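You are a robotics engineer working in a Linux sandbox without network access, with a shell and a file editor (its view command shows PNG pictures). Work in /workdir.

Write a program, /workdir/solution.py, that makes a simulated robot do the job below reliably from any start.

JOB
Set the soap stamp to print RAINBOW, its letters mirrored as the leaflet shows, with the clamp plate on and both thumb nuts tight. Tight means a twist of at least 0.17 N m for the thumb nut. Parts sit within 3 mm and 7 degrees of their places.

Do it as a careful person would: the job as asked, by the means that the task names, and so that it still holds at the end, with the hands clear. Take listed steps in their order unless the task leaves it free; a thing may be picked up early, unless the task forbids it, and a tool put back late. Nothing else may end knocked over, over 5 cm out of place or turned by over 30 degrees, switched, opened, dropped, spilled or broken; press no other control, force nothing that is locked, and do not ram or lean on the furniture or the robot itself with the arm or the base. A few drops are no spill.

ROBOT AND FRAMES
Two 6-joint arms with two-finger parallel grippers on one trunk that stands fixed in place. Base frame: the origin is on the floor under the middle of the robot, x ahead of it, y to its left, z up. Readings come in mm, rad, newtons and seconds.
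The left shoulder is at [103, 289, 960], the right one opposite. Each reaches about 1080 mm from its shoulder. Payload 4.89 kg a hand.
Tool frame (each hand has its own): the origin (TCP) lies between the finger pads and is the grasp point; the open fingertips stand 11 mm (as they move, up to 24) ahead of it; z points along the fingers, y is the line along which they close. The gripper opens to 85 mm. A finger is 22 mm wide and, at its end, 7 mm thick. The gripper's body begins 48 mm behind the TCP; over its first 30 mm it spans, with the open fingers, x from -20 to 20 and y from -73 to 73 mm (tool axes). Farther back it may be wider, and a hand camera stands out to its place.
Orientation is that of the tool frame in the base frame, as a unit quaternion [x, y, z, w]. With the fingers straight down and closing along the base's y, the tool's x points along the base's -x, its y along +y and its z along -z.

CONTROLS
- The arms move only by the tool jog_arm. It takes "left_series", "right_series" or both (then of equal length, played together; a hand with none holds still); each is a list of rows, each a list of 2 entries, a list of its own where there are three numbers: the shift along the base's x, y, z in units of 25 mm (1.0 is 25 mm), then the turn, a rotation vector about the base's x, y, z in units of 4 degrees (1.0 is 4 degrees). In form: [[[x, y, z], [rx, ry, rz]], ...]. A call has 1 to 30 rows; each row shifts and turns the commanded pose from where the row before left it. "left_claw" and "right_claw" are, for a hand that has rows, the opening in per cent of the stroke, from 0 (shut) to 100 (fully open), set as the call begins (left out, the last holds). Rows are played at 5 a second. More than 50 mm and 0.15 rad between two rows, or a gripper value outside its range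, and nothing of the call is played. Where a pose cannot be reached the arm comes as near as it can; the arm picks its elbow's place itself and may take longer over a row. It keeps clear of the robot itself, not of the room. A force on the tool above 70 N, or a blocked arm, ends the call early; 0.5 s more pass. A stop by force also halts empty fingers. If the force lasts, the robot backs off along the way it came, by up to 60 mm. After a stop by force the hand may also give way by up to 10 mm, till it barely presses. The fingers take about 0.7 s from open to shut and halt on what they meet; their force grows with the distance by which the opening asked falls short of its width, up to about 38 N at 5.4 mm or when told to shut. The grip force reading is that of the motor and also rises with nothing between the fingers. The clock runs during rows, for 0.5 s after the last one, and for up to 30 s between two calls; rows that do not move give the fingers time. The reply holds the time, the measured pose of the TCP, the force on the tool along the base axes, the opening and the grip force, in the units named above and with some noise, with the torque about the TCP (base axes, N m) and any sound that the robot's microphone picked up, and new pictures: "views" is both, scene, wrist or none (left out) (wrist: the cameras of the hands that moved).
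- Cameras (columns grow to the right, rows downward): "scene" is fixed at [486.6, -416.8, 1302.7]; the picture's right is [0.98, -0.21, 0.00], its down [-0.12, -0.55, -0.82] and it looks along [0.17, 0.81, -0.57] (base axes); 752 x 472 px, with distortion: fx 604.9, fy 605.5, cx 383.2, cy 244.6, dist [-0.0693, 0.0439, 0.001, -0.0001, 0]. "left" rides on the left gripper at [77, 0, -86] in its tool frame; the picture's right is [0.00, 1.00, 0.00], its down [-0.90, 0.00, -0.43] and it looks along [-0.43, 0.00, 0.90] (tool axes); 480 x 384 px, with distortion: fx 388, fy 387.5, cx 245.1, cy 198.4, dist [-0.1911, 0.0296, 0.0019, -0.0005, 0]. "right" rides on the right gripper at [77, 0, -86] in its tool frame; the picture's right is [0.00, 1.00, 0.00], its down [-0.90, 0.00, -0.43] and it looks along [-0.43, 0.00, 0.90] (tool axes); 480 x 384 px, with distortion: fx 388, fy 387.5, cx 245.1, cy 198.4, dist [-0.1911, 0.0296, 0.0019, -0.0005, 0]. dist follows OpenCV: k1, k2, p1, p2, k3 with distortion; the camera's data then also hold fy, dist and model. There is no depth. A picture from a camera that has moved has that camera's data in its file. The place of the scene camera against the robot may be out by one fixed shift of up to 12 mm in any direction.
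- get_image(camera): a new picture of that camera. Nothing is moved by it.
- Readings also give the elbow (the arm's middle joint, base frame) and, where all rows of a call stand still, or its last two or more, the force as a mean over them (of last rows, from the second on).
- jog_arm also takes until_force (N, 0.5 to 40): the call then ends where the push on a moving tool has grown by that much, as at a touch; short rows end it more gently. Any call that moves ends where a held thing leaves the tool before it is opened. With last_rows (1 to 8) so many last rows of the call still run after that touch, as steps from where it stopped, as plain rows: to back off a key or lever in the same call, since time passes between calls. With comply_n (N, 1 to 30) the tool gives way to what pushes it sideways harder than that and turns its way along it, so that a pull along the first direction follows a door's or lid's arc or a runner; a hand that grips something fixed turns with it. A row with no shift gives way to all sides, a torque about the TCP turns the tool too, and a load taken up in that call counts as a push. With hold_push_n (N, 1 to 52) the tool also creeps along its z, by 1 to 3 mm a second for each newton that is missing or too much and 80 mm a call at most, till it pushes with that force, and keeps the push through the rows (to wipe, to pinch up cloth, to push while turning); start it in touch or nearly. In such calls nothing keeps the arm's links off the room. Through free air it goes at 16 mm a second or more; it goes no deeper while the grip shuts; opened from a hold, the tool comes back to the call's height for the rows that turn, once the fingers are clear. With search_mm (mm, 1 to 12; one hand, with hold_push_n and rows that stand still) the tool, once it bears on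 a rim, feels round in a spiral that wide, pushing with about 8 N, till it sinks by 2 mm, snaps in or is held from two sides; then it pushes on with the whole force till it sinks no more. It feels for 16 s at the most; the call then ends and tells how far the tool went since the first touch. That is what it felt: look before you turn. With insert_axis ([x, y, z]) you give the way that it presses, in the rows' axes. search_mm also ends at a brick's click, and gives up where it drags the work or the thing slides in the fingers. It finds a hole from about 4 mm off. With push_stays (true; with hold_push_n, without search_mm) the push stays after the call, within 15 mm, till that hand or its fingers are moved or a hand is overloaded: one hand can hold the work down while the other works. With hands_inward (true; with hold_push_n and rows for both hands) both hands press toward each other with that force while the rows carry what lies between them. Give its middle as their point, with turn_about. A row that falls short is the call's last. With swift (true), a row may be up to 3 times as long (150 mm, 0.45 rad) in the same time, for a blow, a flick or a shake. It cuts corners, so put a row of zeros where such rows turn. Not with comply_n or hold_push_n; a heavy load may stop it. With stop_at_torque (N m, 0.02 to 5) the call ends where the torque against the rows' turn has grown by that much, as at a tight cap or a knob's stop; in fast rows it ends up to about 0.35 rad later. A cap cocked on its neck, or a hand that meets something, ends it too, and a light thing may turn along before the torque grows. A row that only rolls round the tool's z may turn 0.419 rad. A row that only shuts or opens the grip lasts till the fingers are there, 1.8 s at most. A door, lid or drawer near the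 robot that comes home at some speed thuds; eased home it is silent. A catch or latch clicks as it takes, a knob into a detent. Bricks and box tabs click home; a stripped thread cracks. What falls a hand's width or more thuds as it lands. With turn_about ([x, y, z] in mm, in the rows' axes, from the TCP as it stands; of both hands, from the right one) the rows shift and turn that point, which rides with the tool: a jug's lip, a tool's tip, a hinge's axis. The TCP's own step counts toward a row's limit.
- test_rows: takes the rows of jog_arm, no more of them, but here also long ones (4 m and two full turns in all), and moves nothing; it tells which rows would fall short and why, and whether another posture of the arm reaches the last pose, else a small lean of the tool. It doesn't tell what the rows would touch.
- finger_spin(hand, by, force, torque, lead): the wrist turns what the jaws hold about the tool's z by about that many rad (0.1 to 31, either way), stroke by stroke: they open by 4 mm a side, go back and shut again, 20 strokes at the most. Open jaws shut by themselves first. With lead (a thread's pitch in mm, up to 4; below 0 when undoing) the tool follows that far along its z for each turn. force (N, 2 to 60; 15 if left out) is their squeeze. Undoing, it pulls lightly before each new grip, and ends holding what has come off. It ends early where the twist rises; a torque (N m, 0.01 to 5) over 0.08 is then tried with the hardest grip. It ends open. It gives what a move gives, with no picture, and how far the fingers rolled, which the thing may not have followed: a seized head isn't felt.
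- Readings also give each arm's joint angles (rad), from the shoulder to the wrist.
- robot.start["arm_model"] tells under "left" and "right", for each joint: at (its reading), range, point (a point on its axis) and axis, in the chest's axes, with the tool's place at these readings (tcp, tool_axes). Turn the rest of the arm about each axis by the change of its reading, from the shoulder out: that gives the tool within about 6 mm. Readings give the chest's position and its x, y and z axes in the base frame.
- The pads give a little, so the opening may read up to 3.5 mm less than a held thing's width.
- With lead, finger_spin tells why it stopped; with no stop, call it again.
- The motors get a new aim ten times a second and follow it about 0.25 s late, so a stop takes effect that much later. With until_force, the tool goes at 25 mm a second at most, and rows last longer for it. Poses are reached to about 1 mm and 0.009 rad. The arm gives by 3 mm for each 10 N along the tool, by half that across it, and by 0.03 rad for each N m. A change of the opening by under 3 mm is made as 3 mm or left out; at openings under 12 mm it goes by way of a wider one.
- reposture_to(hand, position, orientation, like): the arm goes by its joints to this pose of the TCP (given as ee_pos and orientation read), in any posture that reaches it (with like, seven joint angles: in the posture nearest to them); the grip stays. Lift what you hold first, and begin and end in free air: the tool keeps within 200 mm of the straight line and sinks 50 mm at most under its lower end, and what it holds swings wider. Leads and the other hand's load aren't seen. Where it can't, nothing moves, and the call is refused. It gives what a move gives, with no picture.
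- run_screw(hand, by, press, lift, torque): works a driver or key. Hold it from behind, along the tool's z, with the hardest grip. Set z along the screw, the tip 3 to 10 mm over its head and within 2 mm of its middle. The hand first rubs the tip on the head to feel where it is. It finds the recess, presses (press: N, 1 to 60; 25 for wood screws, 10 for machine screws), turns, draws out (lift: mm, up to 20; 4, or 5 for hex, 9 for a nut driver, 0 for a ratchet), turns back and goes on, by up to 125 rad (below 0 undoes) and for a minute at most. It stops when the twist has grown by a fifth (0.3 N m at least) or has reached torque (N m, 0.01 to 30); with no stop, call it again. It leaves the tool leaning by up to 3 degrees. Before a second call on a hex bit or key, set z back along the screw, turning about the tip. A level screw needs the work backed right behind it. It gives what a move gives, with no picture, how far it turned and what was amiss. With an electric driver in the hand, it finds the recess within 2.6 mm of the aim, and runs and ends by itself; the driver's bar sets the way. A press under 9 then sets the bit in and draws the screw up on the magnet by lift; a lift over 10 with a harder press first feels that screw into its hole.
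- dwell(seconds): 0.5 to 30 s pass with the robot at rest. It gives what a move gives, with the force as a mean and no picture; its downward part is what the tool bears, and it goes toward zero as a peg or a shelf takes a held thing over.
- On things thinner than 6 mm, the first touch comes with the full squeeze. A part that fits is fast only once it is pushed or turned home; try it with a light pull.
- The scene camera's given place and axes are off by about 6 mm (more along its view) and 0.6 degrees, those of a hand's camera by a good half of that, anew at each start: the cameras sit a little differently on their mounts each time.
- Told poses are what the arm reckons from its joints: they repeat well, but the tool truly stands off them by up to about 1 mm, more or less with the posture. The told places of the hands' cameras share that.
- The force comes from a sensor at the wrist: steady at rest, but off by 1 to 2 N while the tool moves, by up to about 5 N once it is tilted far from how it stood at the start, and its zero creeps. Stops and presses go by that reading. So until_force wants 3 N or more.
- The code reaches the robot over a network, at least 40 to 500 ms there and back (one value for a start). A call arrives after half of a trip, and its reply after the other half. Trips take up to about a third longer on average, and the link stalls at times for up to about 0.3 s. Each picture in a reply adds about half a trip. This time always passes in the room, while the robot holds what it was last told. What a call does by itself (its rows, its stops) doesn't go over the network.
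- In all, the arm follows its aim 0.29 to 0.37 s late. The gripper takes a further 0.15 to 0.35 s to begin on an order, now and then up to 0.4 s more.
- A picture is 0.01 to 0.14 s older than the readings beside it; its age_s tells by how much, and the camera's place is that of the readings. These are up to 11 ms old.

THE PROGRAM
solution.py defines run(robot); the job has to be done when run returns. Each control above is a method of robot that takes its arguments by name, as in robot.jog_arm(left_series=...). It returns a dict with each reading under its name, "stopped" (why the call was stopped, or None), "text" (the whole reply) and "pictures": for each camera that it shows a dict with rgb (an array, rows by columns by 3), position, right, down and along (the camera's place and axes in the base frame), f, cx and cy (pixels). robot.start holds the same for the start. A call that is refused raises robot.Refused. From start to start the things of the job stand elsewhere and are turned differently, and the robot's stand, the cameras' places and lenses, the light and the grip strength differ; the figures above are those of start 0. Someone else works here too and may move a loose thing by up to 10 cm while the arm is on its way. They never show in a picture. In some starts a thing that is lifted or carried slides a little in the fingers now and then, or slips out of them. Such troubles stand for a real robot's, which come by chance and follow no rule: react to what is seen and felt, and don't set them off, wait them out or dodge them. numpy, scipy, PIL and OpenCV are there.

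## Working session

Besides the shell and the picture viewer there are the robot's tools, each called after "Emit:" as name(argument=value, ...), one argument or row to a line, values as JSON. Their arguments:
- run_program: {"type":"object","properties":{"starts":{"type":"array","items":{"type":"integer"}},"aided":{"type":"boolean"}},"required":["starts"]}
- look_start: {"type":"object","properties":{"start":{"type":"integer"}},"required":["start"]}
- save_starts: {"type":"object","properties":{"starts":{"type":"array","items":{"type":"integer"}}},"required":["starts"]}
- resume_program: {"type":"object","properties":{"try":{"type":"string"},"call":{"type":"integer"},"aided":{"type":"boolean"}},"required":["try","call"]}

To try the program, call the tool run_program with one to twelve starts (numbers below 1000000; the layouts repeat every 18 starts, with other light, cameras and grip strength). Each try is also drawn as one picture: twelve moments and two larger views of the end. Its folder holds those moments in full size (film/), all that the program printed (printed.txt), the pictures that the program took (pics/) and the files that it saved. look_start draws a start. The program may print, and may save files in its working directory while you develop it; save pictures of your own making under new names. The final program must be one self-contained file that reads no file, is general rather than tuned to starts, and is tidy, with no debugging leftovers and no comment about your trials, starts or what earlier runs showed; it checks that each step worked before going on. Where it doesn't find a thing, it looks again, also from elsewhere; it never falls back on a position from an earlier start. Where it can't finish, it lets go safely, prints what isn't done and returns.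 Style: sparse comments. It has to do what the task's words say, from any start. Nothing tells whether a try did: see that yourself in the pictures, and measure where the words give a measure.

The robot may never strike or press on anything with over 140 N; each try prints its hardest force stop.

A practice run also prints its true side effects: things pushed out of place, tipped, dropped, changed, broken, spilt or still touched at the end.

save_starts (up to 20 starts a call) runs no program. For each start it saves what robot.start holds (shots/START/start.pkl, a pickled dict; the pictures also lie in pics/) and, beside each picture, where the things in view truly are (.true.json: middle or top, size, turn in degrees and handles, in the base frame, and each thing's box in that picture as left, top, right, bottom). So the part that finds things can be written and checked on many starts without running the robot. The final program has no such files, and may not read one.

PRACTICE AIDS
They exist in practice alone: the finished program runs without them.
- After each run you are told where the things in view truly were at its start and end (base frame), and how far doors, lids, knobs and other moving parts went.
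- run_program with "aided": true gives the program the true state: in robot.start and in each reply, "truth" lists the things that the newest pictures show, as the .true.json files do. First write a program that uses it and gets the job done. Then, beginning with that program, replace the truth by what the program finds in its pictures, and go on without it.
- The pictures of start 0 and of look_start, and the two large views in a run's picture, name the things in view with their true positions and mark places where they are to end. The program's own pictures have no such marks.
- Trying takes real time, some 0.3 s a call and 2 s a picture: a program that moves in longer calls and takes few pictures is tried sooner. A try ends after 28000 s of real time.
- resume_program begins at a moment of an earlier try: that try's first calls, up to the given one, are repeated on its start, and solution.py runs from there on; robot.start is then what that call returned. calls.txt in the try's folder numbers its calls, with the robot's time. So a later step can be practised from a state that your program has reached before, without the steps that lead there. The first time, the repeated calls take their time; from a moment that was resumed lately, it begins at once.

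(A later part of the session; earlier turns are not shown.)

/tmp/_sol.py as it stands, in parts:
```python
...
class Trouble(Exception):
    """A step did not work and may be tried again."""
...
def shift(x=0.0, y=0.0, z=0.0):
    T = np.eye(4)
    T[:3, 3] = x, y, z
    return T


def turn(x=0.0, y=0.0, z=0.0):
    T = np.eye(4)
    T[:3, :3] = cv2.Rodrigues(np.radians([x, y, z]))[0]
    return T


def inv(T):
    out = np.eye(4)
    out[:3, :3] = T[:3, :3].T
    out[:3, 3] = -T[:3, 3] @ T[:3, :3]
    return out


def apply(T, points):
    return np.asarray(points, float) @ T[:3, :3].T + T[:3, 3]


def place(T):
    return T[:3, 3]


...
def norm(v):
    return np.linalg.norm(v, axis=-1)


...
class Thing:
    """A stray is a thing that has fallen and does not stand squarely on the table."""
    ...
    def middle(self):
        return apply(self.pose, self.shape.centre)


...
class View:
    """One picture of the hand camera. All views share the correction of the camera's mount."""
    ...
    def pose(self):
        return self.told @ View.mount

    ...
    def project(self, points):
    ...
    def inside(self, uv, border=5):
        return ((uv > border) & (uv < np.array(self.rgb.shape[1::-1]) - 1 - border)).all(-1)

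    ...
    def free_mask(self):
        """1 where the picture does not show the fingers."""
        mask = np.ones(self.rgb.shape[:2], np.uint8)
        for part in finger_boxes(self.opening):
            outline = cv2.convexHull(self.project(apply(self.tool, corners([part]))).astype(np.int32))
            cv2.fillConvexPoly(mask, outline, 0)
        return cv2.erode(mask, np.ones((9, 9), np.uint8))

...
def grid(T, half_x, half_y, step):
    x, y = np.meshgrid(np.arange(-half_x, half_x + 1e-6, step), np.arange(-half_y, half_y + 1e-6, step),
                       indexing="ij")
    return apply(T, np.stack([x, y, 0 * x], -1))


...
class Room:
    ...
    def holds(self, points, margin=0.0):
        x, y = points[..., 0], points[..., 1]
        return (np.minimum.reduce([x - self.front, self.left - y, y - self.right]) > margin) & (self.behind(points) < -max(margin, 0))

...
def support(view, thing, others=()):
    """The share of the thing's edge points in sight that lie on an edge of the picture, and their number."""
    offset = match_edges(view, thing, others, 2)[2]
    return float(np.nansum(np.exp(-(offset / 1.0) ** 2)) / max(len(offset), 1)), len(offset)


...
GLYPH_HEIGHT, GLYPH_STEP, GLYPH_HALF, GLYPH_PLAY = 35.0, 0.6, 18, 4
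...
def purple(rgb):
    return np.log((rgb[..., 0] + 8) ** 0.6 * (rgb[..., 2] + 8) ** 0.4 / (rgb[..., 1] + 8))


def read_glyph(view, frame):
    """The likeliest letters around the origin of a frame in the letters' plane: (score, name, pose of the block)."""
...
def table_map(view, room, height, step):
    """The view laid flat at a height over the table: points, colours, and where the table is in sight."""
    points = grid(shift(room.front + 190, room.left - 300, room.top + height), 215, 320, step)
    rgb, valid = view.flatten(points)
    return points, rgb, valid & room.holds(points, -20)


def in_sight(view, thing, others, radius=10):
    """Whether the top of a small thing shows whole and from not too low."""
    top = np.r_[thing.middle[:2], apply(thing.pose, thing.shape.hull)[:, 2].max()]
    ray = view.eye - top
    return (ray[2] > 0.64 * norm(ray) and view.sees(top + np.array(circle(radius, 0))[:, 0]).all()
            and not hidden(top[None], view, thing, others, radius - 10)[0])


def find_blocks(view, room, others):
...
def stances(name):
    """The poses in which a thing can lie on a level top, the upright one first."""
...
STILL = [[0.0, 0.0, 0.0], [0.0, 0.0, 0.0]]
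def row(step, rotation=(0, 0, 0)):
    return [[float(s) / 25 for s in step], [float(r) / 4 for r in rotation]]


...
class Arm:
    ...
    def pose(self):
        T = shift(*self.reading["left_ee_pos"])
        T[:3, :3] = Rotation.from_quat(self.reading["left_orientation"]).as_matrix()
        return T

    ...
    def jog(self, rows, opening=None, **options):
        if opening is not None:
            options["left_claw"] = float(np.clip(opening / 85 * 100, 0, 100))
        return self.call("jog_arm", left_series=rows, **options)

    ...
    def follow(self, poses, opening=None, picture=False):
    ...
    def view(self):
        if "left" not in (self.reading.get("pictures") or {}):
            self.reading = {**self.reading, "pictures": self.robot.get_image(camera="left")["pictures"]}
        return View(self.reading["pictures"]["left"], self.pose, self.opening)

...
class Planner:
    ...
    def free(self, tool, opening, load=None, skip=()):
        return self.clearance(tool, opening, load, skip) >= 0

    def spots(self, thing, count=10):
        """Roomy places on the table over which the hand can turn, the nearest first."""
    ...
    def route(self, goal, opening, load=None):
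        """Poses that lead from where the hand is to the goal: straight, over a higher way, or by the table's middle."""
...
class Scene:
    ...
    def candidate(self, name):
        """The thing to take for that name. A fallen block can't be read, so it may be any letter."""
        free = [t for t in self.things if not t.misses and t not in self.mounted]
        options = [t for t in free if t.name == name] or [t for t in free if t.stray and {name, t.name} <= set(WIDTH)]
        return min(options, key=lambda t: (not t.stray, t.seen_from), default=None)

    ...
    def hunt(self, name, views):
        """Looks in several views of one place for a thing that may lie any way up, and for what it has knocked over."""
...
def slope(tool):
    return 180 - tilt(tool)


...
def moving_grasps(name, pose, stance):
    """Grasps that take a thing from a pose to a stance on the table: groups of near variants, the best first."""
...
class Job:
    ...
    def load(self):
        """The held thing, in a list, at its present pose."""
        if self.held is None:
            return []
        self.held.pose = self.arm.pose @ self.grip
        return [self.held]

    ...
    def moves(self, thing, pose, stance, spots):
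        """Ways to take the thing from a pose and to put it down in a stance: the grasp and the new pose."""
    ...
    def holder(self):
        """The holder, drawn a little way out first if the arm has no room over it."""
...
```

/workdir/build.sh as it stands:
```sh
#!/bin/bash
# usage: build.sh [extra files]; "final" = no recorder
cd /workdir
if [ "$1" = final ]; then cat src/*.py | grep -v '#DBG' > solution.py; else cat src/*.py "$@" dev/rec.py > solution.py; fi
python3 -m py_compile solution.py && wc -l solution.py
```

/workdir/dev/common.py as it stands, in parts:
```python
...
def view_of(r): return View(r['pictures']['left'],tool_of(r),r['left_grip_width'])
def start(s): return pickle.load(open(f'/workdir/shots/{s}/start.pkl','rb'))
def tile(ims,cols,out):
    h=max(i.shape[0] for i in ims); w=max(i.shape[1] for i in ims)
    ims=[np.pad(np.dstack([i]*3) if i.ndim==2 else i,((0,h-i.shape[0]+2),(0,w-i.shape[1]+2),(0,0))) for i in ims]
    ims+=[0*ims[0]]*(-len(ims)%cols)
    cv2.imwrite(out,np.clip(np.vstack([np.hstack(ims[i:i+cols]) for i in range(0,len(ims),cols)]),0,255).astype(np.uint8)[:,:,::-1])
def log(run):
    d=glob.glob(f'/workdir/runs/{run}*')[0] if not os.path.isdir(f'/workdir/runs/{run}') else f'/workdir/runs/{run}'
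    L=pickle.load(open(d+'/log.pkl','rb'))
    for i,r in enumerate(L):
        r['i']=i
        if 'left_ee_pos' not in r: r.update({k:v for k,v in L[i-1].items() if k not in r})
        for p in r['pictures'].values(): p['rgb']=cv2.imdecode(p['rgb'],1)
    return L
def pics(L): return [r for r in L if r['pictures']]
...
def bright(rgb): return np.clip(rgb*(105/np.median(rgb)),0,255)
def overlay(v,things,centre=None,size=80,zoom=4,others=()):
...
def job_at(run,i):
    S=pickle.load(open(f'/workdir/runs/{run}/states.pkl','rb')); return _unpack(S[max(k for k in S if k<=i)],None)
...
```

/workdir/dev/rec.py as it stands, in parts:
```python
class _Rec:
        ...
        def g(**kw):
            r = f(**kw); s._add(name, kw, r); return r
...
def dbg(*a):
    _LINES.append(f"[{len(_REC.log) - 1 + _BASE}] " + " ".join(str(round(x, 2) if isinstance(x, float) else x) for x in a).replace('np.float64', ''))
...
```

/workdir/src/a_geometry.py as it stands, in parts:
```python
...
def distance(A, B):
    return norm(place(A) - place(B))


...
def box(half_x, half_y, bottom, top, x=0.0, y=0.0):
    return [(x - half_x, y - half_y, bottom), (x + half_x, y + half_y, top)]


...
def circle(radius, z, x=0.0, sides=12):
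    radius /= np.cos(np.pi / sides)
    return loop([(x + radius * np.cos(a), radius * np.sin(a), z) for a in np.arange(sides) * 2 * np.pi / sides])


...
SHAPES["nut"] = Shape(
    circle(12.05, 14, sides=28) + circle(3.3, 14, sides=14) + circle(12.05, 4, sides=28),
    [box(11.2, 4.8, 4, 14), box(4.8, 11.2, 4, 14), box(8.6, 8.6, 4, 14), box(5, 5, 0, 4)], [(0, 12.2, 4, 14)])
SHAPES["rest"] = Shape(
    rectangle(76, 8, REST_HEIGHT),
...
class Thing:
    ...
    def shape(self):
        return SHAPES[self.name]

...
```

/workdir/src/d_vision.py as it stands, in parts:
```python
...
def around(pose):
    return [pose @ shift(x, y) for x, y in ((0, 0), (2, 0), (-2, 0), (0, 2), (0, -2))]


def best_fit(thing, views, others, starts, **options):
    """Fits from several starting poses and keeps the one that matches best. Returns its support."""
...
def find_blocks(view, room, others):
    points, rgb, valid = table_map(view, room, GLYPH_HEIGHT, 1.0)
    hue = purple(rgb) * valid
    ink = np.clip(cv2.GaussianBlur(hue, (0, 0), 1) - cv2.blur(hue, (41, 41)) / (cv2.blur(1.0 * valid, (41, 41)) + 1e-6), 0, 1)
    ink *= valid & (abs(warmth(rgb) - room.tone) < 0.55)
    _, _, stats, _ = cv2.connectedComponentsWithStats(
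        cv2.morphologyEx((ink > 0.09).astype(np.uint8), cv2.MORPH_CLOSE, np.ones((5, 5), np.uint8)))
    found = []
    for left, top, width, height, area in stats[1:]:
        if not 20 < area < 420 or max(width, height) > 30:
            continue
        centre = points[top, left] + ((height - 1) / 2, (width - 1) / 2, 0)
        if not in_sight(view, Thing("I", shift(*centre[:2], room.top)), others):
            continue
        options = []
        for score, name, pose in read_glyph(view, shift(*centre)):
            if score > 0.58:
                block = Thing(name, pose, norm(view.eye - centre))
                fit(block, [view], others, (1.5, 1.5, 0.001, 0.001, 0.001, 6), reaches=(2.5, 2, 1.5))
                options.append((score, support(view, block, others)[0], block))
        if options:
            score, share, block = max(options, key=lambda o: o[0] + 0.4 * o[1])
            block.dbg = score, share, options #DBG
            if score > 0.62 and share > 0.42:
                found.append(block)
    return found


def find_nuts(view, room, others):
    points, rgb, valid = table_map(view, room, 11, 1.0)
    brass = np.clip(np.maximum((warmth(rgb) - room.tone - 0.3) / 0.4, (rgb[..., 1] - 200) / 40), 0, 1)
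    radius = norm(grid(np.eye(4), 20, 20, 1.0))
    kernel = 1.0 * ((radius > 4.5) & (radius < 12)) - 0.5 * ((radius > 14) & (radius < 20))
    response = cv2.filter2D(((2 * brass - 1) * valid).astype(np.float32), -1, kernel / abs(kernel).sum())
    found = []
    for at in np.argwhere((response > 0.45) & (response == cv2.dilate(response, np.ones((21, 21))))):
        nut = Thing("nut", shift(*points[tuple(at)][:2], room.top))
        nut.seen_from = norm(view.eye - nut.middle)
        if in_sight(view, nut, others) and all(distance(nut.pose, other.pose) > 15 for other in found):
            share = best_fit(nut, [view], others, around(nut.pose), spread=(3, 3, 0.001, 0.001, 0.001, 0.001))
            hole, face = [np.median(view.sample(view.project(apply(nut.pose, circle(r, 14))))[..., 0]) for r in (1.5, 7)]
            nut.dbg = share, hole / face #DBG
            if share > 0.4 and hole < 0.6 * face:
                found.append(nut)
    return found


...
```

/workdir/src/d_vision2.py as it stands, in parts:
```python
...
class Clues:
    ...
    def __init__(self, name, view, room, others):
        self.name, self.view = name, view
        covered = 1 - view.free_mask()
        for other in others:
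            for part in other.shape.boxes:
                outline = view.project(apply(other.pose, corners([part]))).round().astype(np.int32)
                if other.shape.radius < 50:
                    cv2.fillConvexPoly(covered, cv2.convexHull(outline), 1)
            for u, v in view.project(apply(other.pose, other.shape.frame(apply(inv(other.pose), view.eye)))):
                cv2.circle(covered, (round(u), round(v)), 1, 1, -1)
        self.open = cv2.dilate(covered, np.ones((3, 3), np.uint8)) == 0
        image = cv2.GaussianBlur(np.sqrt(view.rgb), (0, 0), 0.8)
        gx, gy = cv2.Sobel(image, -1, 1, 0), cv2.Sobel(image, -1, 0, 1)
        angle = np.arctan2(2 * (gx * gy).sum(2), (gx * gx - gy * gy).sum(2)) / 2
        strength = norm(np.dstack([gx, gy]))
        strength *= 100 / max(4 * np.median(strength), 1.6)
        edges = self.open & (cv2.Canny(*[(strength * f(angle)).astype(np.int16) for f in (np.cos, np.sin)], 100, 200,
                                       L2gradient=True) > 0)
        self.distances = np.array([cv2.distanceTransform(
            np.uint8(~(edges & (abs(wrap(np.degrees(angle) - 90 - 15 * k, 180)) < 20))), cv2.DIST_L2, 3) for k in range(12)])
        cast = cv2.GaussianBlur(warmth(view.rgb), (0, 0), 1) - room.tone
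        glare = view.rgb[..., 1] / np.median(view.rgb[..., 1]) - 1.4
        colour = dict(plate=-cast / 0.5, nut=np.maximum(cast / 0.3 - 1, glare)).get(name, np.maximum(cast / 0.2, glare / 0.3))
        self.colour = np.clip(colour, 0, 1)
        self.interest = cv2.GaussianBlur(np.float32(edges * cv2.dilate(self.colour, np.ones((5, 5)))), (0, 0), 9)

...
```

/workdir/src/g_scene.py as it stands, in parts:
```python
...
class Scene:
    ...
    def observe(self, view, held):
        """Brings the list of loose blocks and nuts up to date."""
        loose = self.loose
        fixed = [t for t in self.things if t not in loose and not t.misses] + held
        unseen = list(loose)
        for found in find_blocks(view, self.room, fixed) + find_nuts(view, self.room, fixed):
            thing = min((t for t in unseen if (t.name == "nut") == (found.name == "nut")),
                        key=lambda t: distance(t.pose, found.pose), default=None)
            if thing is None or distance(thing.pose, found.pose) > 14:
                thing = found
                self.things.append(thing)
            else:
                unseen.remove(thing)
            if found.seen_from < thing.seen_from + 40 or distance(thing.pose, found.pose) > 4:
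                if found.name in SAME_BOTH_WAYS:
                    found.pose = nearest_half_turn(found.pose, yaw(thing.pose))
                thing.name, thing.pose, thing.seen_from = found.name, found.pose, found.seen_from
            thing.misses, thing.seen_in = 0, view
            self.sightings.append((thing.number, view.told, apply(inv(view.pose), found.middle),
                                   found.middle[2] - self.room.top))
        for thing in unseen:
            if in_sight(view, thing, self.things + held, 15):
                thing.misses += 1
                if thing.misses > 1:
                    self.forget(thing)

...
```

```bash
cd /workdir && head -4 runs/017_start87/dbg.txt | cut -c1-400; sed -n '149,160p;176,200p' runs/017_start76/dbg.txt | cut -c1-170; cat > dev/p3.py <<'E'
from common import *
L=log('017_start76'); M=log('017_start87')
ims=[bright(view_of(L[i]).rgb) for i in (213,214,215,218)]+[bright(view_of(L[i]).rgb) for i in (280,281)]
ims=[]
for i,c in ((213,(668.5,310.3,745)),(214,(668.5,310.3,745)),(216,(668.5,310.3,745)),(283,(745.7,-5,745))):
    while not L[i]['pictures']: i+=1
    View.mount=L[i]['mount']; ims.append(overlay(view_of(L[i]),[],c,80,4))
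ims+=[cv2.resize(bright(view_of(M[i]).rgb),(400,320)) for i in (4,5,6,110)]
tile(ims,4,'/workdir/view/a.png')
E
cd dev; python3 p3.py
```

```text
[7] locate holder 0.73 0.86 0 [606.   125.18 740.07] -86.4
[7] locate plate 0.8 0.75 14.0 [694.34 121.36 754.07] -87.1
[7] room {'top': 740.07, 'tone': -0.09, 'right': -39.0, 'left': 546.0, 'front': 480.0, 'slant': 0.0, 'back': 875.0} (array([ 2.44,  0.08, -2.01, -0.42,  0.12,  0.06,  0.07]), (0.08643245356120133))
[7] [('P', 542, 345, -87), ('N', 567, 300, -31), ('O', 607, 365, -61), ('A', 660, 395, -69), ('R', 514, 104, -108), ('E', 536, 157, -87), ('W', 717, 305, -81), ('nut', 764, 315, 0), ('B', 510, 17, 101), ('nut', 652, -17, 0), ('holder', 606, 125, -86), ('plate', 694, 121, -87), ('rest', 694, 121, -87)]
[210] TROUBLE a move was stopped: stopped in row 5 (left hand): the held thing left the tool; the commanded pose is now the measured one [711.7 278.2 824.6] 0.0
[210] CHECKPOINT 9 t 602.3
[215]   stray nut 0.8702509 [668.46 310.33 744.94] [-0.02 -0.01 -1.  ] [0.87, 0.87, 0.68, 0.86, 0.25, 0.27, 0.21, 0.27]
[215] TROUBLE the nut cannot be reached [719.3 284.1 903.7] 85.2
[215] CHECKPOINT 9 t 620.5
[218] take nut [669.71 308.23 749.47] 0 0 heading, lean ((119.99999999430757), array([0., 0.])) 25 37 t 645.9
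[221]   first [0.23 0.   0.  ] (0.4528950253626995, 69)
[223]   grip nut 0.44 50 0.0 [-0.01 -0.   -0.09] 0.06
[223]   refit holder 0.63 57 0.0 [-2.41  0.39] 0.22
[225]   grip nut 0.49 50 0.0 [-0.01 -0.    0.8 ] -0.0
[225]   refit holder 0.82 53 0.0 [-0.13 -0.35] -0.0
[227]   sink (0, 0) [-0.13 -0.07  6.1 ] True [-0.18  0.01  2.7 ] [-1.1  -0.53  0.9 ]
[256]   sink (0, -1) [ 0.78 -0.52  7.07] True [ 0.26 -0.82  2.17] [-0.38 -0.45  0.3 ]
[257]   grip nut 0.42 50 0.0 [-0.01 -0.    0.5 ] 0.08
[260]   grip nut 0.33 50 0.0 [-0.01 -0.    0.32] -0.02
[260]   refit holder 0.83 52 0.0 [0.27 0.03] -0.02
[264]   sink (2, 0) [1.71 1.38 7.1 ] True [1.71 1.38 2.8 ] [-0.62 -0.71  0.3 ]
[265]   grip nut 0.41 50 0.0 [-0.    0.    0.42] 0.07
[268]   grip nut 0.41 50 0.0 [-0.01 -0.01  0.77] 0.04
[268]   refit holder 0.84 60 0.0 [-0.31 -0.17] 0.02
[269]   sink (-2, 0) [-1.34 -1.22  7.13] True [-1.27 -0.83  2.73] [-0.7 -0.6  0.1]
[270]   grip nut 0.4 50 0.0 [-0.   -0.01  1.31] 0.01
[271] TROUBLE the nut did not go in [736.7  59.7 808.9] 24.4
[271] CHECKPOINT 9 t 721.7
[274]   grip nut 0.34 50 0.0 [-0.01 -0.    0.14] 0.03
[277]   grip nut 0.43 50 0.0 [-0.01 -0.    0.53] -0.0
[277]   down True [ 0.97 -0.22 -0.44] 0 ((0.11431946561701878), array([-0.  ,  0.09]))
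[282]   stray nut 0.8734904 [745.69  -4.88 745.35] [-0.04  0.06 -1.  ] [0.84, 0.87, 0.4, 0.4, 0.3, 0.29, 0.31, 0.3]
[282]   stray nut 0.3069764 [777.99 -42.82 752.61] [-0.84  0.53 -0.11] [0.3, 0.3, 0.3, 0.29, 0.29, 0.31, 0.3, 0.3]
[282] TROUBLE the nut cannot be reached [734.1 -57.2 929.6] 85.2
[282] CHECKPOINT 9 t 748.5
[285] take nut [745.78  -6.49 749.47] 0 0 heading, lean ((89.99999995754564), array([0., 0.])) 25 37 t 777.9
[288]   first [ 0.24 -0.    0.  ] (0.3855686908205705, 50)
[290]   grip nut 0.37 50 0.0 [-0.01  0.    0.37] -0.01
[290]   refit holder 0.79 80 0.0 [-0.07  0.02] 0.18
[292]   grip nut 0.39 50 0.0 [-0.01 -0.    0.92] -0.08
[292]   refit holder 0.84 53 0.0 [-0.07  0.05] -0.04
```

View /workdir/view/a.png

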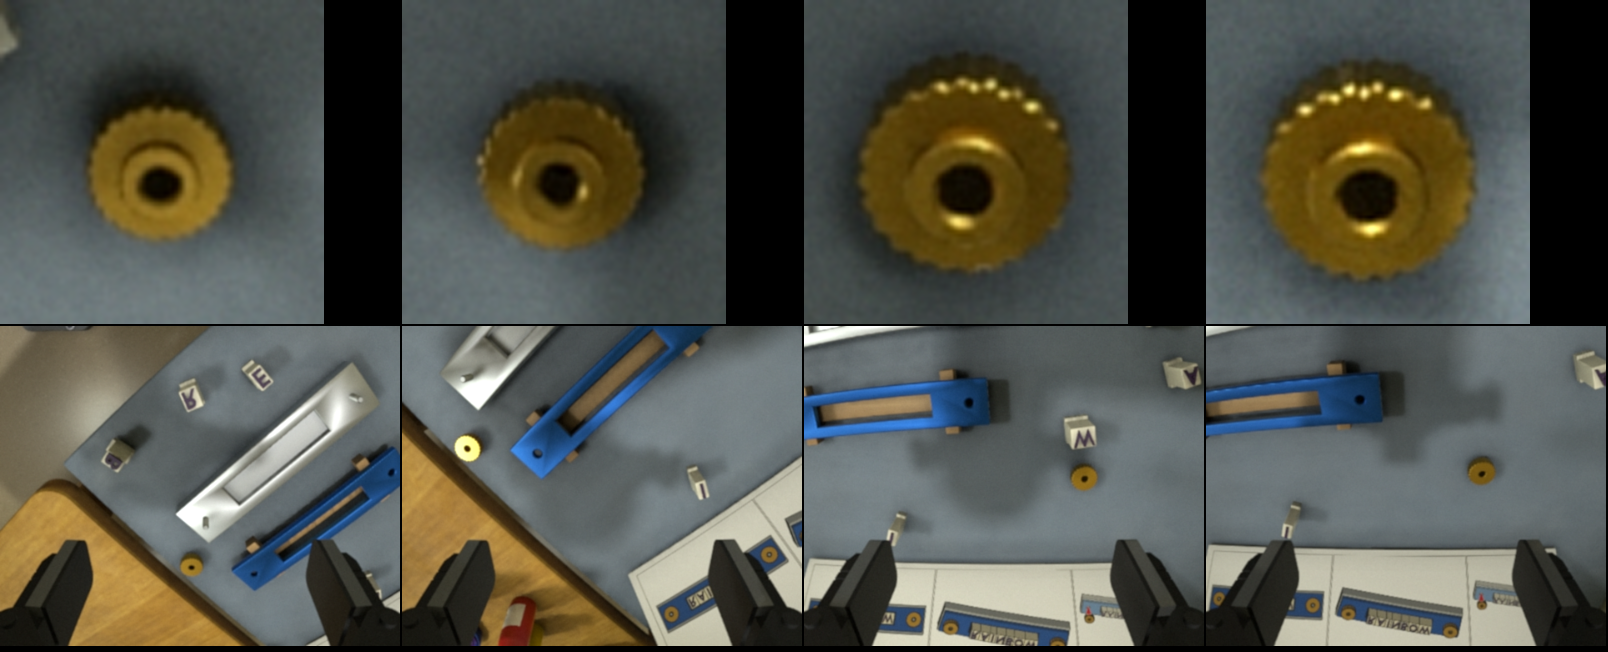

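```bash
cd /workdir/dev && cat > p4.py <<'E'
from common import *
M=log('017_start87'); job=job_at('017_start87',7); room=job.room
ims=[]
c=np.array([818,127,775.])
for r in pics(M):
    View.mount=r['mount'] if r['i']>7 else job_at('017_start87',7) and View.mount
    v=view_of(r)
    t=Thing('I',shift(818,127,740)@turn(z=70))
    if not in_sight(v,t,[]): continue
    f=[b for b in find_blocks(v,room,[]) if norm(b.middle[:2]-c[:2])<10]
    points, rgb, valid = table_map(v, room, GLYPH_HEIGHT, 1.0)
    hue = purple(rgb) * valid
    ink = np.clip(cv2.GaussianBlur(hue, (0, 0), 1) - cv2.blur(hue, (41, 41)) / (cv2.blur(1.0 * valid, (41, 41)) + 1e-6), 0, 1)
    m=norm(points-c)<9
    print(r['i'],[(b.name,np.round(b.dbg[:2],2)) for b in f],[(round(s,2),n) for s,n,_ in read_glyph(v,shift(*c))][:3],'ink',ink[m].max().round(2),(ink[m]>.09).sum(),round(support(v,t)[0],2),round(norm(v.eye-c)))
    ims.append(overlay(v,[],c-[0,0,10],50,5))
tile(ims[:6],6,'/workdir/view/a.png')
E
python3 p4.py; cat > h3.py <<'E'
from common import *
run='017_start76'; L=log(run); job=job_at(run,210); job.arm.reading=L[215]; job.held=None
job.scene.hunt('nut',[view_of(L[i]) for i in (213,214,215)])
print([(t.name,t.misses,t.stray,t.middle) for t in job.scene.things if t.name=='nut'])
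t=job.scene.candidate('nut'); spots=job.planner.spots(t)
for k,st in enumerate(stances('nut')):
    G=[list(g) for g in moving_grasps('nut',t.pose,st)]
    print(k,len(G),sum(map(len,G)),[ (round(slope(t.pose@g[0].tool)),round(slope(st@g[0].tool))) for g in G if g][:6], len(list(islice(job.moves(t,t.pose,st,spots),10))))
E
python3 h3.py
```

```text
5 [] [(0.92, 'I')] ink 0.11 15 0.7 300
115 [] [(0.78, 'I')] ink 0.09 0 0.7 387
125 [] [(0.76, 'I'), (0.68, 'R')] ink 0.08 0 0.67 387
135 [] [(0.78, 'I')] ink 0.09 3 0.67 387
145 [] [(0.8, 'I')] ink 0.1 16 0.7 385
155 [] [(0.74, 'I'), (0.67, 'R'), (0.67, 'P')] ink 0.08 0 0.65 373
165 [] [(0.78, 'I')] ink 0.09 2 0.68 385
175 [] [(0.79, 'I')] ink 0.09 0 0.59 386
185 [] [(0.77, 'I')] ink 0.08 0 0.7 387
195 [] [(0.77, 'I')] ink 0.09 0 0.67 386
207 [('I', array([0.89, 0.63]))] [(0.89, 'I')] ink 0.15 29 0.61 245
208 [('I', array([0.9, 0.8]))] [(0.9, 'I')] ink 0.14 30 0.77 317
209 [('I', array([0.9 , 0.67]))] [(0.91, 'I')] ink 0.18 44 0.59 296
210 [('I', array([0.9 , 0.75]))] [(0.9, 'I')] ink 0.29 57 0.68 166
  stray nut 0.8702509 [668.46 310.33 744.94] [-0.02 -0.01 -1.  ] [0.87, 0.87, 0.68, 0.86, 0.25, 0.27, 0.21, 0.27]
[('nut', 0, False, array([709.04, 229.22, 777.47])), ('nut', 0, True, array([668.45, 310.29, 745.47])), ('nut', 0, False, array([669.96, 307.97, 749.47]))]
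0 0 0 [] 0
1 6 88 [(45, 45), (45, 45), (36, 54), (36, 54), (54, 36), (54, 36)] 0
2 6 88 [(45, 45), (45, 45), (36, 54), (36, 54), (54, 36), (54, 36)] 0
3 6 88 [(45, 45), (45, 45), (36, 54), (36, 54), (54, 36), (54, 36)] 0
4 6 88 [(45, 45), (45, 45), (54, 36), (54, 36), (36, 54), (36, 54)] 0
5 6 88 [(45, 45), (45, 45), (54, 36), (54, 36), (36, 54), (36, 54)] 0
6 6 88 [(45, 45), (45, 45), (54, 36), (54, 36), (36, 54), (36, 54)] 0
7 6 88 [(45, 45), (45, 45), (54, 36), (54, 36), (36, 54), (36, 54)] 0
8 6 88 [(45, 45), (45, 45), (54, 36), (54, 36), (36, 54), (36, 54)] 0
9 6 88 [(45, 45), (45, 45), (54, 36), (54, 36), (36, 54), (36, 54)] 0
10 6 88 [(45, 45), (45, 45), (36, 54), (36, 54), (54, 36), (54, 36)] 0
11 6 88 [(45, 45), (45, 45), (36, 54), (36, 54), (54, 36), (54, 36)] 0
12 6 88 [(45, 45), (45, 45), (36, 54), (36, 54), (54, 36), (54, 36)] 0
13 156 408 [(0, 0), (0, 0), (0, 0), (0, 0), (0, 0), (0, 0)] 10
```

```bash
cd /workdir && cat > dev/ed.py <<'E'
def sub(p,a,b,n=1):
    p='/workdir/src/'+p; s=open(p).read(); assert s.count(a)>=1,(p,a); open(p,'w').write(s.replace(a,b) if n==0 else s.replace(a,b,n))
def between(p,a,b,new):
    p='/workdir/src/'+p; s=open(p).read(); i=s.index(a); j=s.index(b,i) if b else len(s); open(p,'w').write(s[:i]+new+s[j:])
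E
cd dev && python3 - <<'E'
from ed import *
sub('a_geometry.py',"circle(12.05, 4, sides=28),\n","circle(12.05, 4, sides=28)\n    + circle(5.7, 0, sides=20) + circle(3.3, 0, sides=14),\n")
sub('a_geometry.py',"box(5, 5, 0, 4)], [(0","box(4.5, 4.5, 0, 4)], [(0")
between('d_vision.py',"    _, _, stats, _ = cv2.connectedComponentsWithStats(\n","        if not in_sight(view, Thing(\"I\"",'''    blobs = [cv2.connectedComponentsWithStats(cv2.morphologyEx(np.uint8(ink > level), cv2.MORPH_CLOSE, np.ones((size, size))))
             for level, size in ((0.09, 5), (0.055, 3), (0.14, 1))]
    found = []
    for left, top, width, height, area in np.vstack([stats[1:] for _, _, stats, _ in blobs]):
        centre = points[top, left] + ((height - 1) / 2, (width - 1) / 2, 0)
        if not 15 < area < 420 or max(width, height) > 30 or any(norm((t.middle - centre)[:2]) < 9 for t in found):
            continue
''')
sub('d_vision.py',"""            nut.dbg = share, hole / face #DBG
            if share > 0.4 and hole < 0.6 * face:
""","""            flipped = Thing("nut", nut.pose @ shift(z=14) @ turn(x=180))
            share_flipped = best_fit(flipped, [view], others, around(flipped.pose), spread=(3, 3, 0.001, 0.001, 0.001, 0.001))
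            nut.dbg = share, share_flipped, hole / face #DBG
            if share > max(0.4, 0*share_flipped) and hole < 0.6 * face:
""")
sub('d_vision2.py',"""        covered = 1 - view.free_mask()
""","""        table = grid(shift(room.front + 190, room.left - 300, room.top), 220, 320, 2)
        uv = view.project(table[room.holds(table, 8)])
        u, v = uv[view.inside(uv, 0)].round().astype(int).T
        on_table = np.zeros(view.rgb.shape[:2], np.uint8)
        on_table[v, u] = 1
        covered = 1 - view.free_mask() * cv2.dilate(on_table, np.ones((7, 7), np.uint8))
""")
sub('g_scene.py',"""            thing = min((t for t in unseen""","""            if any(t.stray and norm(t.middle - found.middle) < 14 for t in fixed):
                continue
            thing = min((t for t in unseen""")
E
cat > p5.py <<'E'
from common import *
_sol.dbg=lambda *a:0
import collections
L=log('017_start76'); job=job_at('017_start76',210)
for r in pics(L):
    if r['i'] in range(211,219) or r['i'] in range(278,286):
        View.mount=r['mount']; print('flipped',r['i'],[(n.middle[:2].round(),np.round(n.dbg,2),round(n.seen_from)) for n in find_nuts(view_of(r),job.room,[t for t in job.scene.things if t.name!='nut' or t in job.scene.mounted])])
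D=[];cnt=collections.Counter();t0=time.time();n=0
for run in sorted(os.path.basename(d) for d in glob.glob('/workdir/runs/01[67]_*')):
    L=log(run); job=job_at(run,7); fixed=[t for t in job.scene.things if t.name in('holder','plate','rest')]
    names=set()
    for r in pics(L)[1:8]:
        v=view_of(r); B=find_blocks(v,job.room,fixed); n+=1
        for b in B:
            k=[t for t in job.scene.things if distance(t.pose,b.pose)<5]
            if not k or k[0].name!=b.name: print(run,r['i'],'new',b.name,b.middle,np.round(b.dbg[:2],2),[t.name for t in k])
            cnt[b.name]+=1
        D+=[(*x.dbg,x.seen_from) for x in find_nuts(v,job.room,fixed)]
print(cnt,(time.time()-t0)/n); D=np.array(D); d=D[:,0]-D[:,1]; print(len(D),np.percentile(d,[0,2,10,50,90]).round(2),np.percentile(D[:,0],[0,2,10,50,90]).round(2))
E
python3 p5.py
```

```text
Traceback (most recent call last):
  File "/workdir/dev/p5.py", line 2, in <module>
    _sol.dbg=lambda *a:0
    ^^^^
NameError: name '_sol' is not defined
```

```bash
cd /workdir/dev && echo "SOL=_sol" >> common.py && sed -i 's/^_sol.dbg/SOL.dbg/' p5.py && python3 p5.py
```

```text
flipped 213 [(array([669., 312.]), array([0.65, 0.72, 0.17]), 271)]
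flipped 214 [(array([667., 310.]), array([0.62, 0.56, 0.21]), 245)]
flipped 215 [(array([670., 308.]), array([0.66, 0.68, 0.31]), 266)]
flipped 218 [(array([670., 308.]), array([0.61, 0.53, 0.22]), 185)]
flipped 280 [(array([746.,  -2.]), array([0.69, 0.71, 0.21]), 292)]
flipped 281 [(array([743.,  -5.]), array([0.73, 0.73, 0.25]), 293)]
flipped 282 [(array([745.,  -7.]), array([0.69, 0.71, 0.23]), 291)]
flipped 285 [(array([746.,  -6.]), array([0.56, 0.51, 0.21]), 184)]
016_start82 4 new O [624.11  70.65 757.03] [0.89 0.67] []
016_start82 4 new I [627.85 110.99 757.03] [0.88 0.81] []
016_start85 4 new I [698.81  88.48 757.13] [0.91 0.86] []
016_start87 5 new I [817.3  126.87 756.97] [0.91 0.82] []
017_start87 5 new I [817.46 126.71 757.07] [0.92 0.8 ] []
Counter({'W': 53, 'P': 36, 'N': 35, 'E': 33, 'A': 30, 'I': 29, 'R': 28, 'B': 28, 'O': 26}) 0.40299562897000996
70 [0.13 0.13 0.17 0.24 0.3 ] [0.57 0.6  0.65 0.73 0.82]
```

```bash
cd /workdir/dev && cat > p6.py <<'E'
from common import *
SOL.dbg=lambda *a:0
import re
D=[]
for run in sorted(os.path.basename(d) for d in glob.glob('/workdir/runs/01[4567]_*')):
    try: txt=open(f'/workdir/runs/{run}/dbg.txt').read()
    except: continue
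    idx=[int(i) for i in re.findall(r'\[(\d+)\] take nut',txt)]
    if not idx or run=='017_start76': continue
    L=log(run)
    for i in idx:
        try: job=job_at(run,i)
        except Exception as e: break
        View.mount=L[i]['mount']
        f=[x for x in find_nuts(view_of(L[i]),job.room,[t for t in job.scene.things if t.name in('holder','plate','rest')]) if x.seen_from<215]
        D+=[(*x.dbg,x.seen_from) for x in f]
        if not f: print(run,i,'none')
D=np.array(D); d=D[:,0]-D[:,1]; print(len(D),np.percentile(d,[0,2,10,50,90]).round(2),np.percentile(D[:,0],[0,2,10,50,90]).round(2))
E
python3 p6.py
```

```text
016_start86 168 none
46 [0.18 0.2  0.23 0.27 0.33] [0.55 0.56 0.57 0.64 0.72]
```

```bash
cd /workdir/dev && python3 - <<'E'
from ed import *
sub('d_vision.py',"max(0.4, 0*share_flipped)","max(0.4, share_flipped + 0.1)")
E
cat > stress.py <<'E'


# dev only: lets things fall in mid carry to practise the recovery
_go = Job.go
_DROPPED, _RNG = {}, None
_P = dict(plate=0.9, nut=0.7, holder=0.7)
def _stress_go(self, tool, opening=None, picture=False):
    global _RNG
    if _RNG is None: _RNG = np.random.default_rng(int(abs(self.robot.start["left_ee_pos"][0]) * 1000 + self.arm.reading["time_s"] * 10) + _SEED)
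    if self.held and distance(self.arm.pose, tool) > 40:
        key = (self.held.name, len(self.scene.mounted))
        if key not in _DROPPED:
            _DROPPED[key] = True
            if _RNG.random() < _P.get(self.held.name, 0.55):
                poses = self.planner.route(tool, self.arm.opening, apply(self.grip, self.held.shape.hull))
                k = int(round(min(1, _RNG.uniform(0, 1.15)) * len(poses)))
                at = ([self.arm.pose] + poses)[k]
                spin = _RNG.normal(0, 14 if self.held.shape.radius < 50 else 4, 2)
                T = shift(*place(at) + np.r_[_RNG.normal(0, 6, 2), 2]) @ turn(*spin) @ shift(*-place(at)) @ at
                if not self.planner.free(T, 60, apply(self.grip, self.held.shape.hull)): T = at
                self.arm.follow(poses[:max(k - 1, 0)] + self.arm.between(([self.arm.pose] + poses)[max(k - 1, 0)], T))
                dbg("DROP", self.held.name, self.load()[0].middle, spin, "in holder", place(inv(self.scene.holder.pose) @ self.held.pose))
                v = (place(tool) - place(self.arm.came_from)) * (1, 1, 0); v = v / max(norm(v), 1) * _RNG.uniform(0, 14)
                self.arm.jog([row(v)] * 3 + [STILL], self.grasp.width + 14)
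                self.arm.jog([STILL] * 2, 0)
                raise Trouble("dropped")
    return _go(self, tool, opening, picture)
Job.go = _stress_go
_SEED = 0
E
cd .. && ./build.sh dev/stress.py
```

```text
1815 solution.py
```

Emit:
run_program(
  starts=[72,73,74,80],
)

```text
start 72: the program ran to its end; ended at 1726 s after 496 calls; force stops 0; side effects: st e tipped; st e was pushed out of place; picture: runs/018_start72/film.png
truly, at the start (base frame, mm): stamp holder middle [619.0, 178.0, 758.0], turned -82.0 degrees; w letter block middle [531.0, 442.0, 758.0], turned 104.0 degrees; o letter block middle [729.0, 290.0, 758.0], turned -32.0 degrees; b letter block middle [719.0, 341.0, 758.0], turned -55.0 degrees; n letter block middle [798.0, 347.0, 758.0], turned 70.0 degrees; i letter block middle [591.0, 434.0, 758.0], turned -86.0 degrees; a letter block middle [660.0, 324.0, 758.0], turned 57.0 degrees; r letter block middle [536.0, 153.0, 758.0], turned 180.0 degrees; clamp plate middle [735.0, 136.0, 758.0], turned -95.0 degrees; thumb nut middle [511.0, 291.0, 747.0], turned -178.0 degrees; thumb nut middle [599.0, 498.0, 747.0], turned 111.0 degrees; lid middle [767.0, -100.0, 845.0], turned -20.0 degrees; e letter block middle [536.0, 208.0, 758.0], turned -88.0 degrees; purple dye bottle middle [767.0, -100.0, 805.0], turned -20.0 degrees; lid middle [818.0, -62.0, 845.0], turned -40.0 degrees; plate rest middle [735.0, 136.0, 747.0], turned -95.0 degrees
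truly, at the end (base frame, mm): stamp holder middle [618.0, 179.0, 758.0], turned -81.0 degrees; w letter block middle [611.0, 223.0, 770.0], turned -81.0 degrees; o letter block middle [615.0, 204.0, 770.0], turned 99.0 degrees; b letter block middle [617.0, 189.0, 770.0], turned -81.0 degrees; n letter block middle [619.0, 175.0, 770.0], turned 99.0 degrees; i letter block middle [621.0, 163.0, 770.0], turned 99.0 degrees; a letter block middle [623.0, 150.0, 770.0], turned -81.0 degrees; r letter block middle [626.0, 135.0, 770.0], turned -81.0 degrees; clamp plate middle [619.0, 180.0, 764.0], turned -81.0 degrees; thumb nut middle [580.0, 119.0, 747.0], turned 54.0 degrees; thumb nut middle [605.0, 267.0, 775.0], turned 23.0 degrees; e letter block middle [534.0, 217.0, 751.0], turned 108.0 degrees; plate rest middle [758.0, 132.0, 747.0], turned -91.0 degrees; lid middle [767.0, -100.0, 845.0], turned -20.0 degrees; lid middle [818.0, -62.0, 845.0], turned -40.0 degrees; purple dye bottle middle [767.0, -100.0, 805.0], turned -20.0 degrees
dropped; trying again
the fingers missed the letter O; trying again
dropped; trying again
dropped; trying again
dropped; trying again
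dropped; trying again
dropped; trying again
dropped; trying again
dropped; trying again
dropped; trying again
the nut cannot be reached; trying again
the nut cannot be reached; trying again
the nut cannot be reached; trying again
the nut cannot be reached; trying again
the nut cannot be reached; trying again
the nut cannot be reached; trying again
the nut cannot be reached; trying again
the nut cannot be reached; trying again
the nut cannot be reached; trying again
not finished: the nut cannot be reached

start 73: the program ran to its end; ended at 1092 s after 296 calls; force stops 0; side effects: none; picture: runs/018_start73/film.png
truly, at the start (base frame, mm): stamp holder middle [738.0, 106.0, 758.0], turned -90.0 degrees; w letter block middle [674.0, 110.0, 758.0], turned 6.0 degrees; o letter block middle [641.0, -4.0, 758.0], turned 28.0 degrees; b letter block middle [665.0, 49.0, 758.0], turned -106.0 degrees; n letter block middle [696.0, 391.0, 758.0], turned -102.0 degrees; i letter block middle [827.0, 314.0, 758.0], turned -97.0 degrees; a letter block middle [880.0, 252.0, 758.0], turned 176.0 degrees; r letter block middle [642.0, 254.0, 758.0], turned 169.0 degrees; clamp plate middle [822.0, 125.0, 758.0], turned -98.0 degrees; thumb nut middle [693.0, 286.0, 747.0], turned 120.0 degrees; thumb nut middle [723.0, 342.0, 747.0], turned 70.0 degrees; lid middle [867.0, -150.0, 845.0], turned -20.0 degrees; purple dye bottle middle [867.0, -150.0, 805.0], turned -20.0 degrees; lid middle [918.0, -112.0, 845.0], turned -40.0 degrees; p letter block middle [643.0, 346.0, 758.0], turned -87.0 degrees; red dye bottle middle [918.0, -112.0, 805.0], turned -40.0 degrees
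truly, at the end (base frame, mm): stamp holder middle [738.0, 106.0, 758.0], turned -90.0 degrees; w letter block middle [738.0, 150.0, 770.0], turned -90.0 degrees; o letter block middle [738.0, 131.0, 770.0], turned -90.0 degrees; b letter block middle [738.0, 116.0, 770.0], turned -90.0 degrees; n letter block middle [738.0, 101.0, 770.0], turned -90.0 degrees; i letter block middle [738.0, 89.0, 770.0], turned -90.0 degrees; a letter block middle [738.0, 76.0, 770.0], turned -90.0 degrees; r letter block middle [738.0, 59.0, 770.0], turned -90.0 degrees; clamp plate middle [738.0, 106.0, 764.0], turned -90.0 degrees; thumb nut middle [738.0, 194.0, 775.0], turned -31.0 degrees; thumb nut middle [737.0, 18.0, 775.0], turned 35.0 degrees; plate rest middle [823.0, 126.0, 747.0], turned -96.0 degrees; e letter block middle [636.0, 158.0, 758.0], turned -88.0 degrees; p letter block middle [643.0, 346.0, 758.0], turned -87.0 degrees; lid middle [918.0, -112.0, 845.0], turned -40.0 degrees; lid middle [867.0, -150.0, 845.0], turned -20.0 degrees
a move was stopped: stopped in row 5 (left hand): the held thing left the tool; the commanded pose is now the measured one; trying again
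dropped; trying again
dropped; trying again
dropped; trying again
the nut cannot be reached; trying again
a move was stopped: stopped in row 5 (left hand): the held thing left the tool; the commanded pose is now the measured one; trying again

start 74: the program ran to its end; ended at 1272 s after 344 calls; force stops 0; side effects: st p tipped; st p was pushed out of place; picture: runs/018_start74/film.png
truly, at the start (base frame, mm): stamp holder middle [719.0, 216.0, 758.0], turned -88.0 degrees; w letter block middle [764.0, 359.0, 758.0], turned 16.0 degrees; o letter block middle [765.0, 484.0, 758.0], turned -3.0 degrees; b letter block middle [681.0, 71.0, 758.0], turned 24.0 degrees; n letter block middle [640.0, 299.0, 758.0], turned -104.0 degrees; i letter block middle [912.0, 109.0, 758.0], turned 89.0 degrees; a letter block middle [717.0, 376.0, 758.0], turned 30.0 degrees; r letter block middle [638.0, 350.0, 758.0], turned -60.0 degrees; clamp plate middle [813.0, 197.0, 758.0], turned -86.0 degrees; thumb nut middle [923.0, 152.0, 747.0], turned 114.0 degrees; thumb nut middle [643.0, 151.0, 747.0], turned -96.0 degrees; e letter block middle [636.0, 208.0, 758.0], turned -88.0 degrees; p letter block middle [643.0, 396.0, 758.0], turned -87.0 degrees; lid middle [867.0, -100.0, 845.0], turned -20.0 degrees; purple dye bottle middle [867.0, -100.0, 805.0], turned -20.0 degrees; lid middle [918.0, -62.0, 845.0], turned -40.0 degrees
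truly, at the end (base frame, mm): stamp holder middle [719.0, 216.0, 758.0], turned -88.0 degrees; w letter block middle [717.0, 260.0, 770.0], turned -88.0 degrees; o letter block middle [718.0, 241.0, 770.0], turned 92.0 degrees; b letter block middle [718.0, 226.0, 770.0], turned -88.0 degrees; n letter block middle [719.0, 212.0, 770.0], turned 92.0 degrees; i letter block middle [720.0, 199.0, 770.0], turned -88.0 degrees; a letter block middle [720.0, 187.0, 770.0], turned -88.0 degrees; r letter block middle [721.0, 170.0, 770.0], turned -88.0 degrees; clamp plate middle [719.0, 216.0, 764.0], turned -88.0 degrees; thumb nut middle [715.0, 304.0, 775.0], turned -36.0 degrees; thumb nut middle [722.0, 128.0, 775.0], turned -85.0 degrees; e letter block middle [636.0, 208.0, 758.0], turned -88.0 degrees; plate rest middle [813.0, 197.0, 747.0], turned -86.0 degrees; p letter block middle [630.0, 427.0, 746.0], turned -180.0 degrees; lid middle [918.0, -62.0, 845.0], turned -40.0 degrees; lid middle [867.0, -100.0, 845.0], turned -20.0 degrees
dropped; trying again
dropped; trying again
dropped; trying again
dropped; trying again
dropped; trying again

start 80: the program ran to its end; ended at 457 s after 135 calls; force stops 0; side effects: none; picture: runs/018_start80/film.png
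truly, at the start (base frame, mm): stamp holder middle [715.0, 135.0, 758.0], turned -91.0 degrees; w letter block middle [832.0, 363.0, 758.0], turned 98.0 degrees; o letter block middle [676.0, 431.0, 758.0], turned 130.0 degrees; b letter block middle [644.0, 200.0, 758.0], turned 32.0 degrees; n letter block middle [801.0, 309.0, 758.0], turned -43.0 degrees; i letter block middle [642.0, 63.0, 758.0], turned 157.0 degrees; a letter block middle [657.0, 297.0, 758.0], turned -12.0 degrees; r letter block middle [812.0, -3.0, 758.0], turned 175.0 degrees; clamp plate middle [853.0, 135.0, 758.0], turned -66.0 degrees; thumb nut middle [612.0, 106.0, 747.0], turned -99.0 degrees; thumb nut middle [854.0, 281.0, 747.0], turned -21.0 degrees; e letter block middle [636.0, 158.0, 758.0], turned -88.0 degrees; p letter block middle [643.0, 346.0, 758.0], turned -87.0 degrees; lid middle [867.0, -150.0, 845.0], turned -20.0 degrees; purple dye bottle middle [867.0, -150.0, 805.0], turned -20.0 degrees; lid middle [918.0, -112.0, 845.0], turned -40.0 degrees
truly, at the end (base frame, mm): stamp holder middle [715.0, 135.0, 758.0], turned -91.0 degrees; w letter block middle [716.0, 179.0, 770.0], turned -90.0 degrees; o letter block middle [743.0, 533.0, 751.0], turned -129.0 degrees; b letter block middle [644.0, 200.0, 758.0], turned 32.0 degrees; n letter block middle [800.0, 310.0, 758.0], turned -44.0 degrees; i letter block middle [642.0, 63.0, 758.0], turned 157.0 degrees; a letter block middle [657.0, 297.0, 758.0], turned -12.0 degrees; r letter block middle [812.0, -3.0, 758.0], turned 175.0 degrees; clamp plate middle [853.0, 135.0, 758.0], turned -67.0 degrees; thumb nut middle [612.0, 106.0, 747.0], turned -99.0 degrees; thumb nut middle [855.0, 281.0, 747.0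], turned -20.0 degrees; lid middle [918.0, -112.0, 845.0], turned -40.0 degrees; plate rest middle [853.0, 135.0, 747.0], turned -66.0 degrees; lid middle [867.0, -150.0, 845.0], turned -20.0 degrees; red dye bottle middle [918.0, -112.0, 805.0], turned -40.0 degrees; lid middle [954.0, -138.0, 845.0], turned -10.0 degrees
dropped; trying again
dropped; trying again
not finished: the letter O was not found
```

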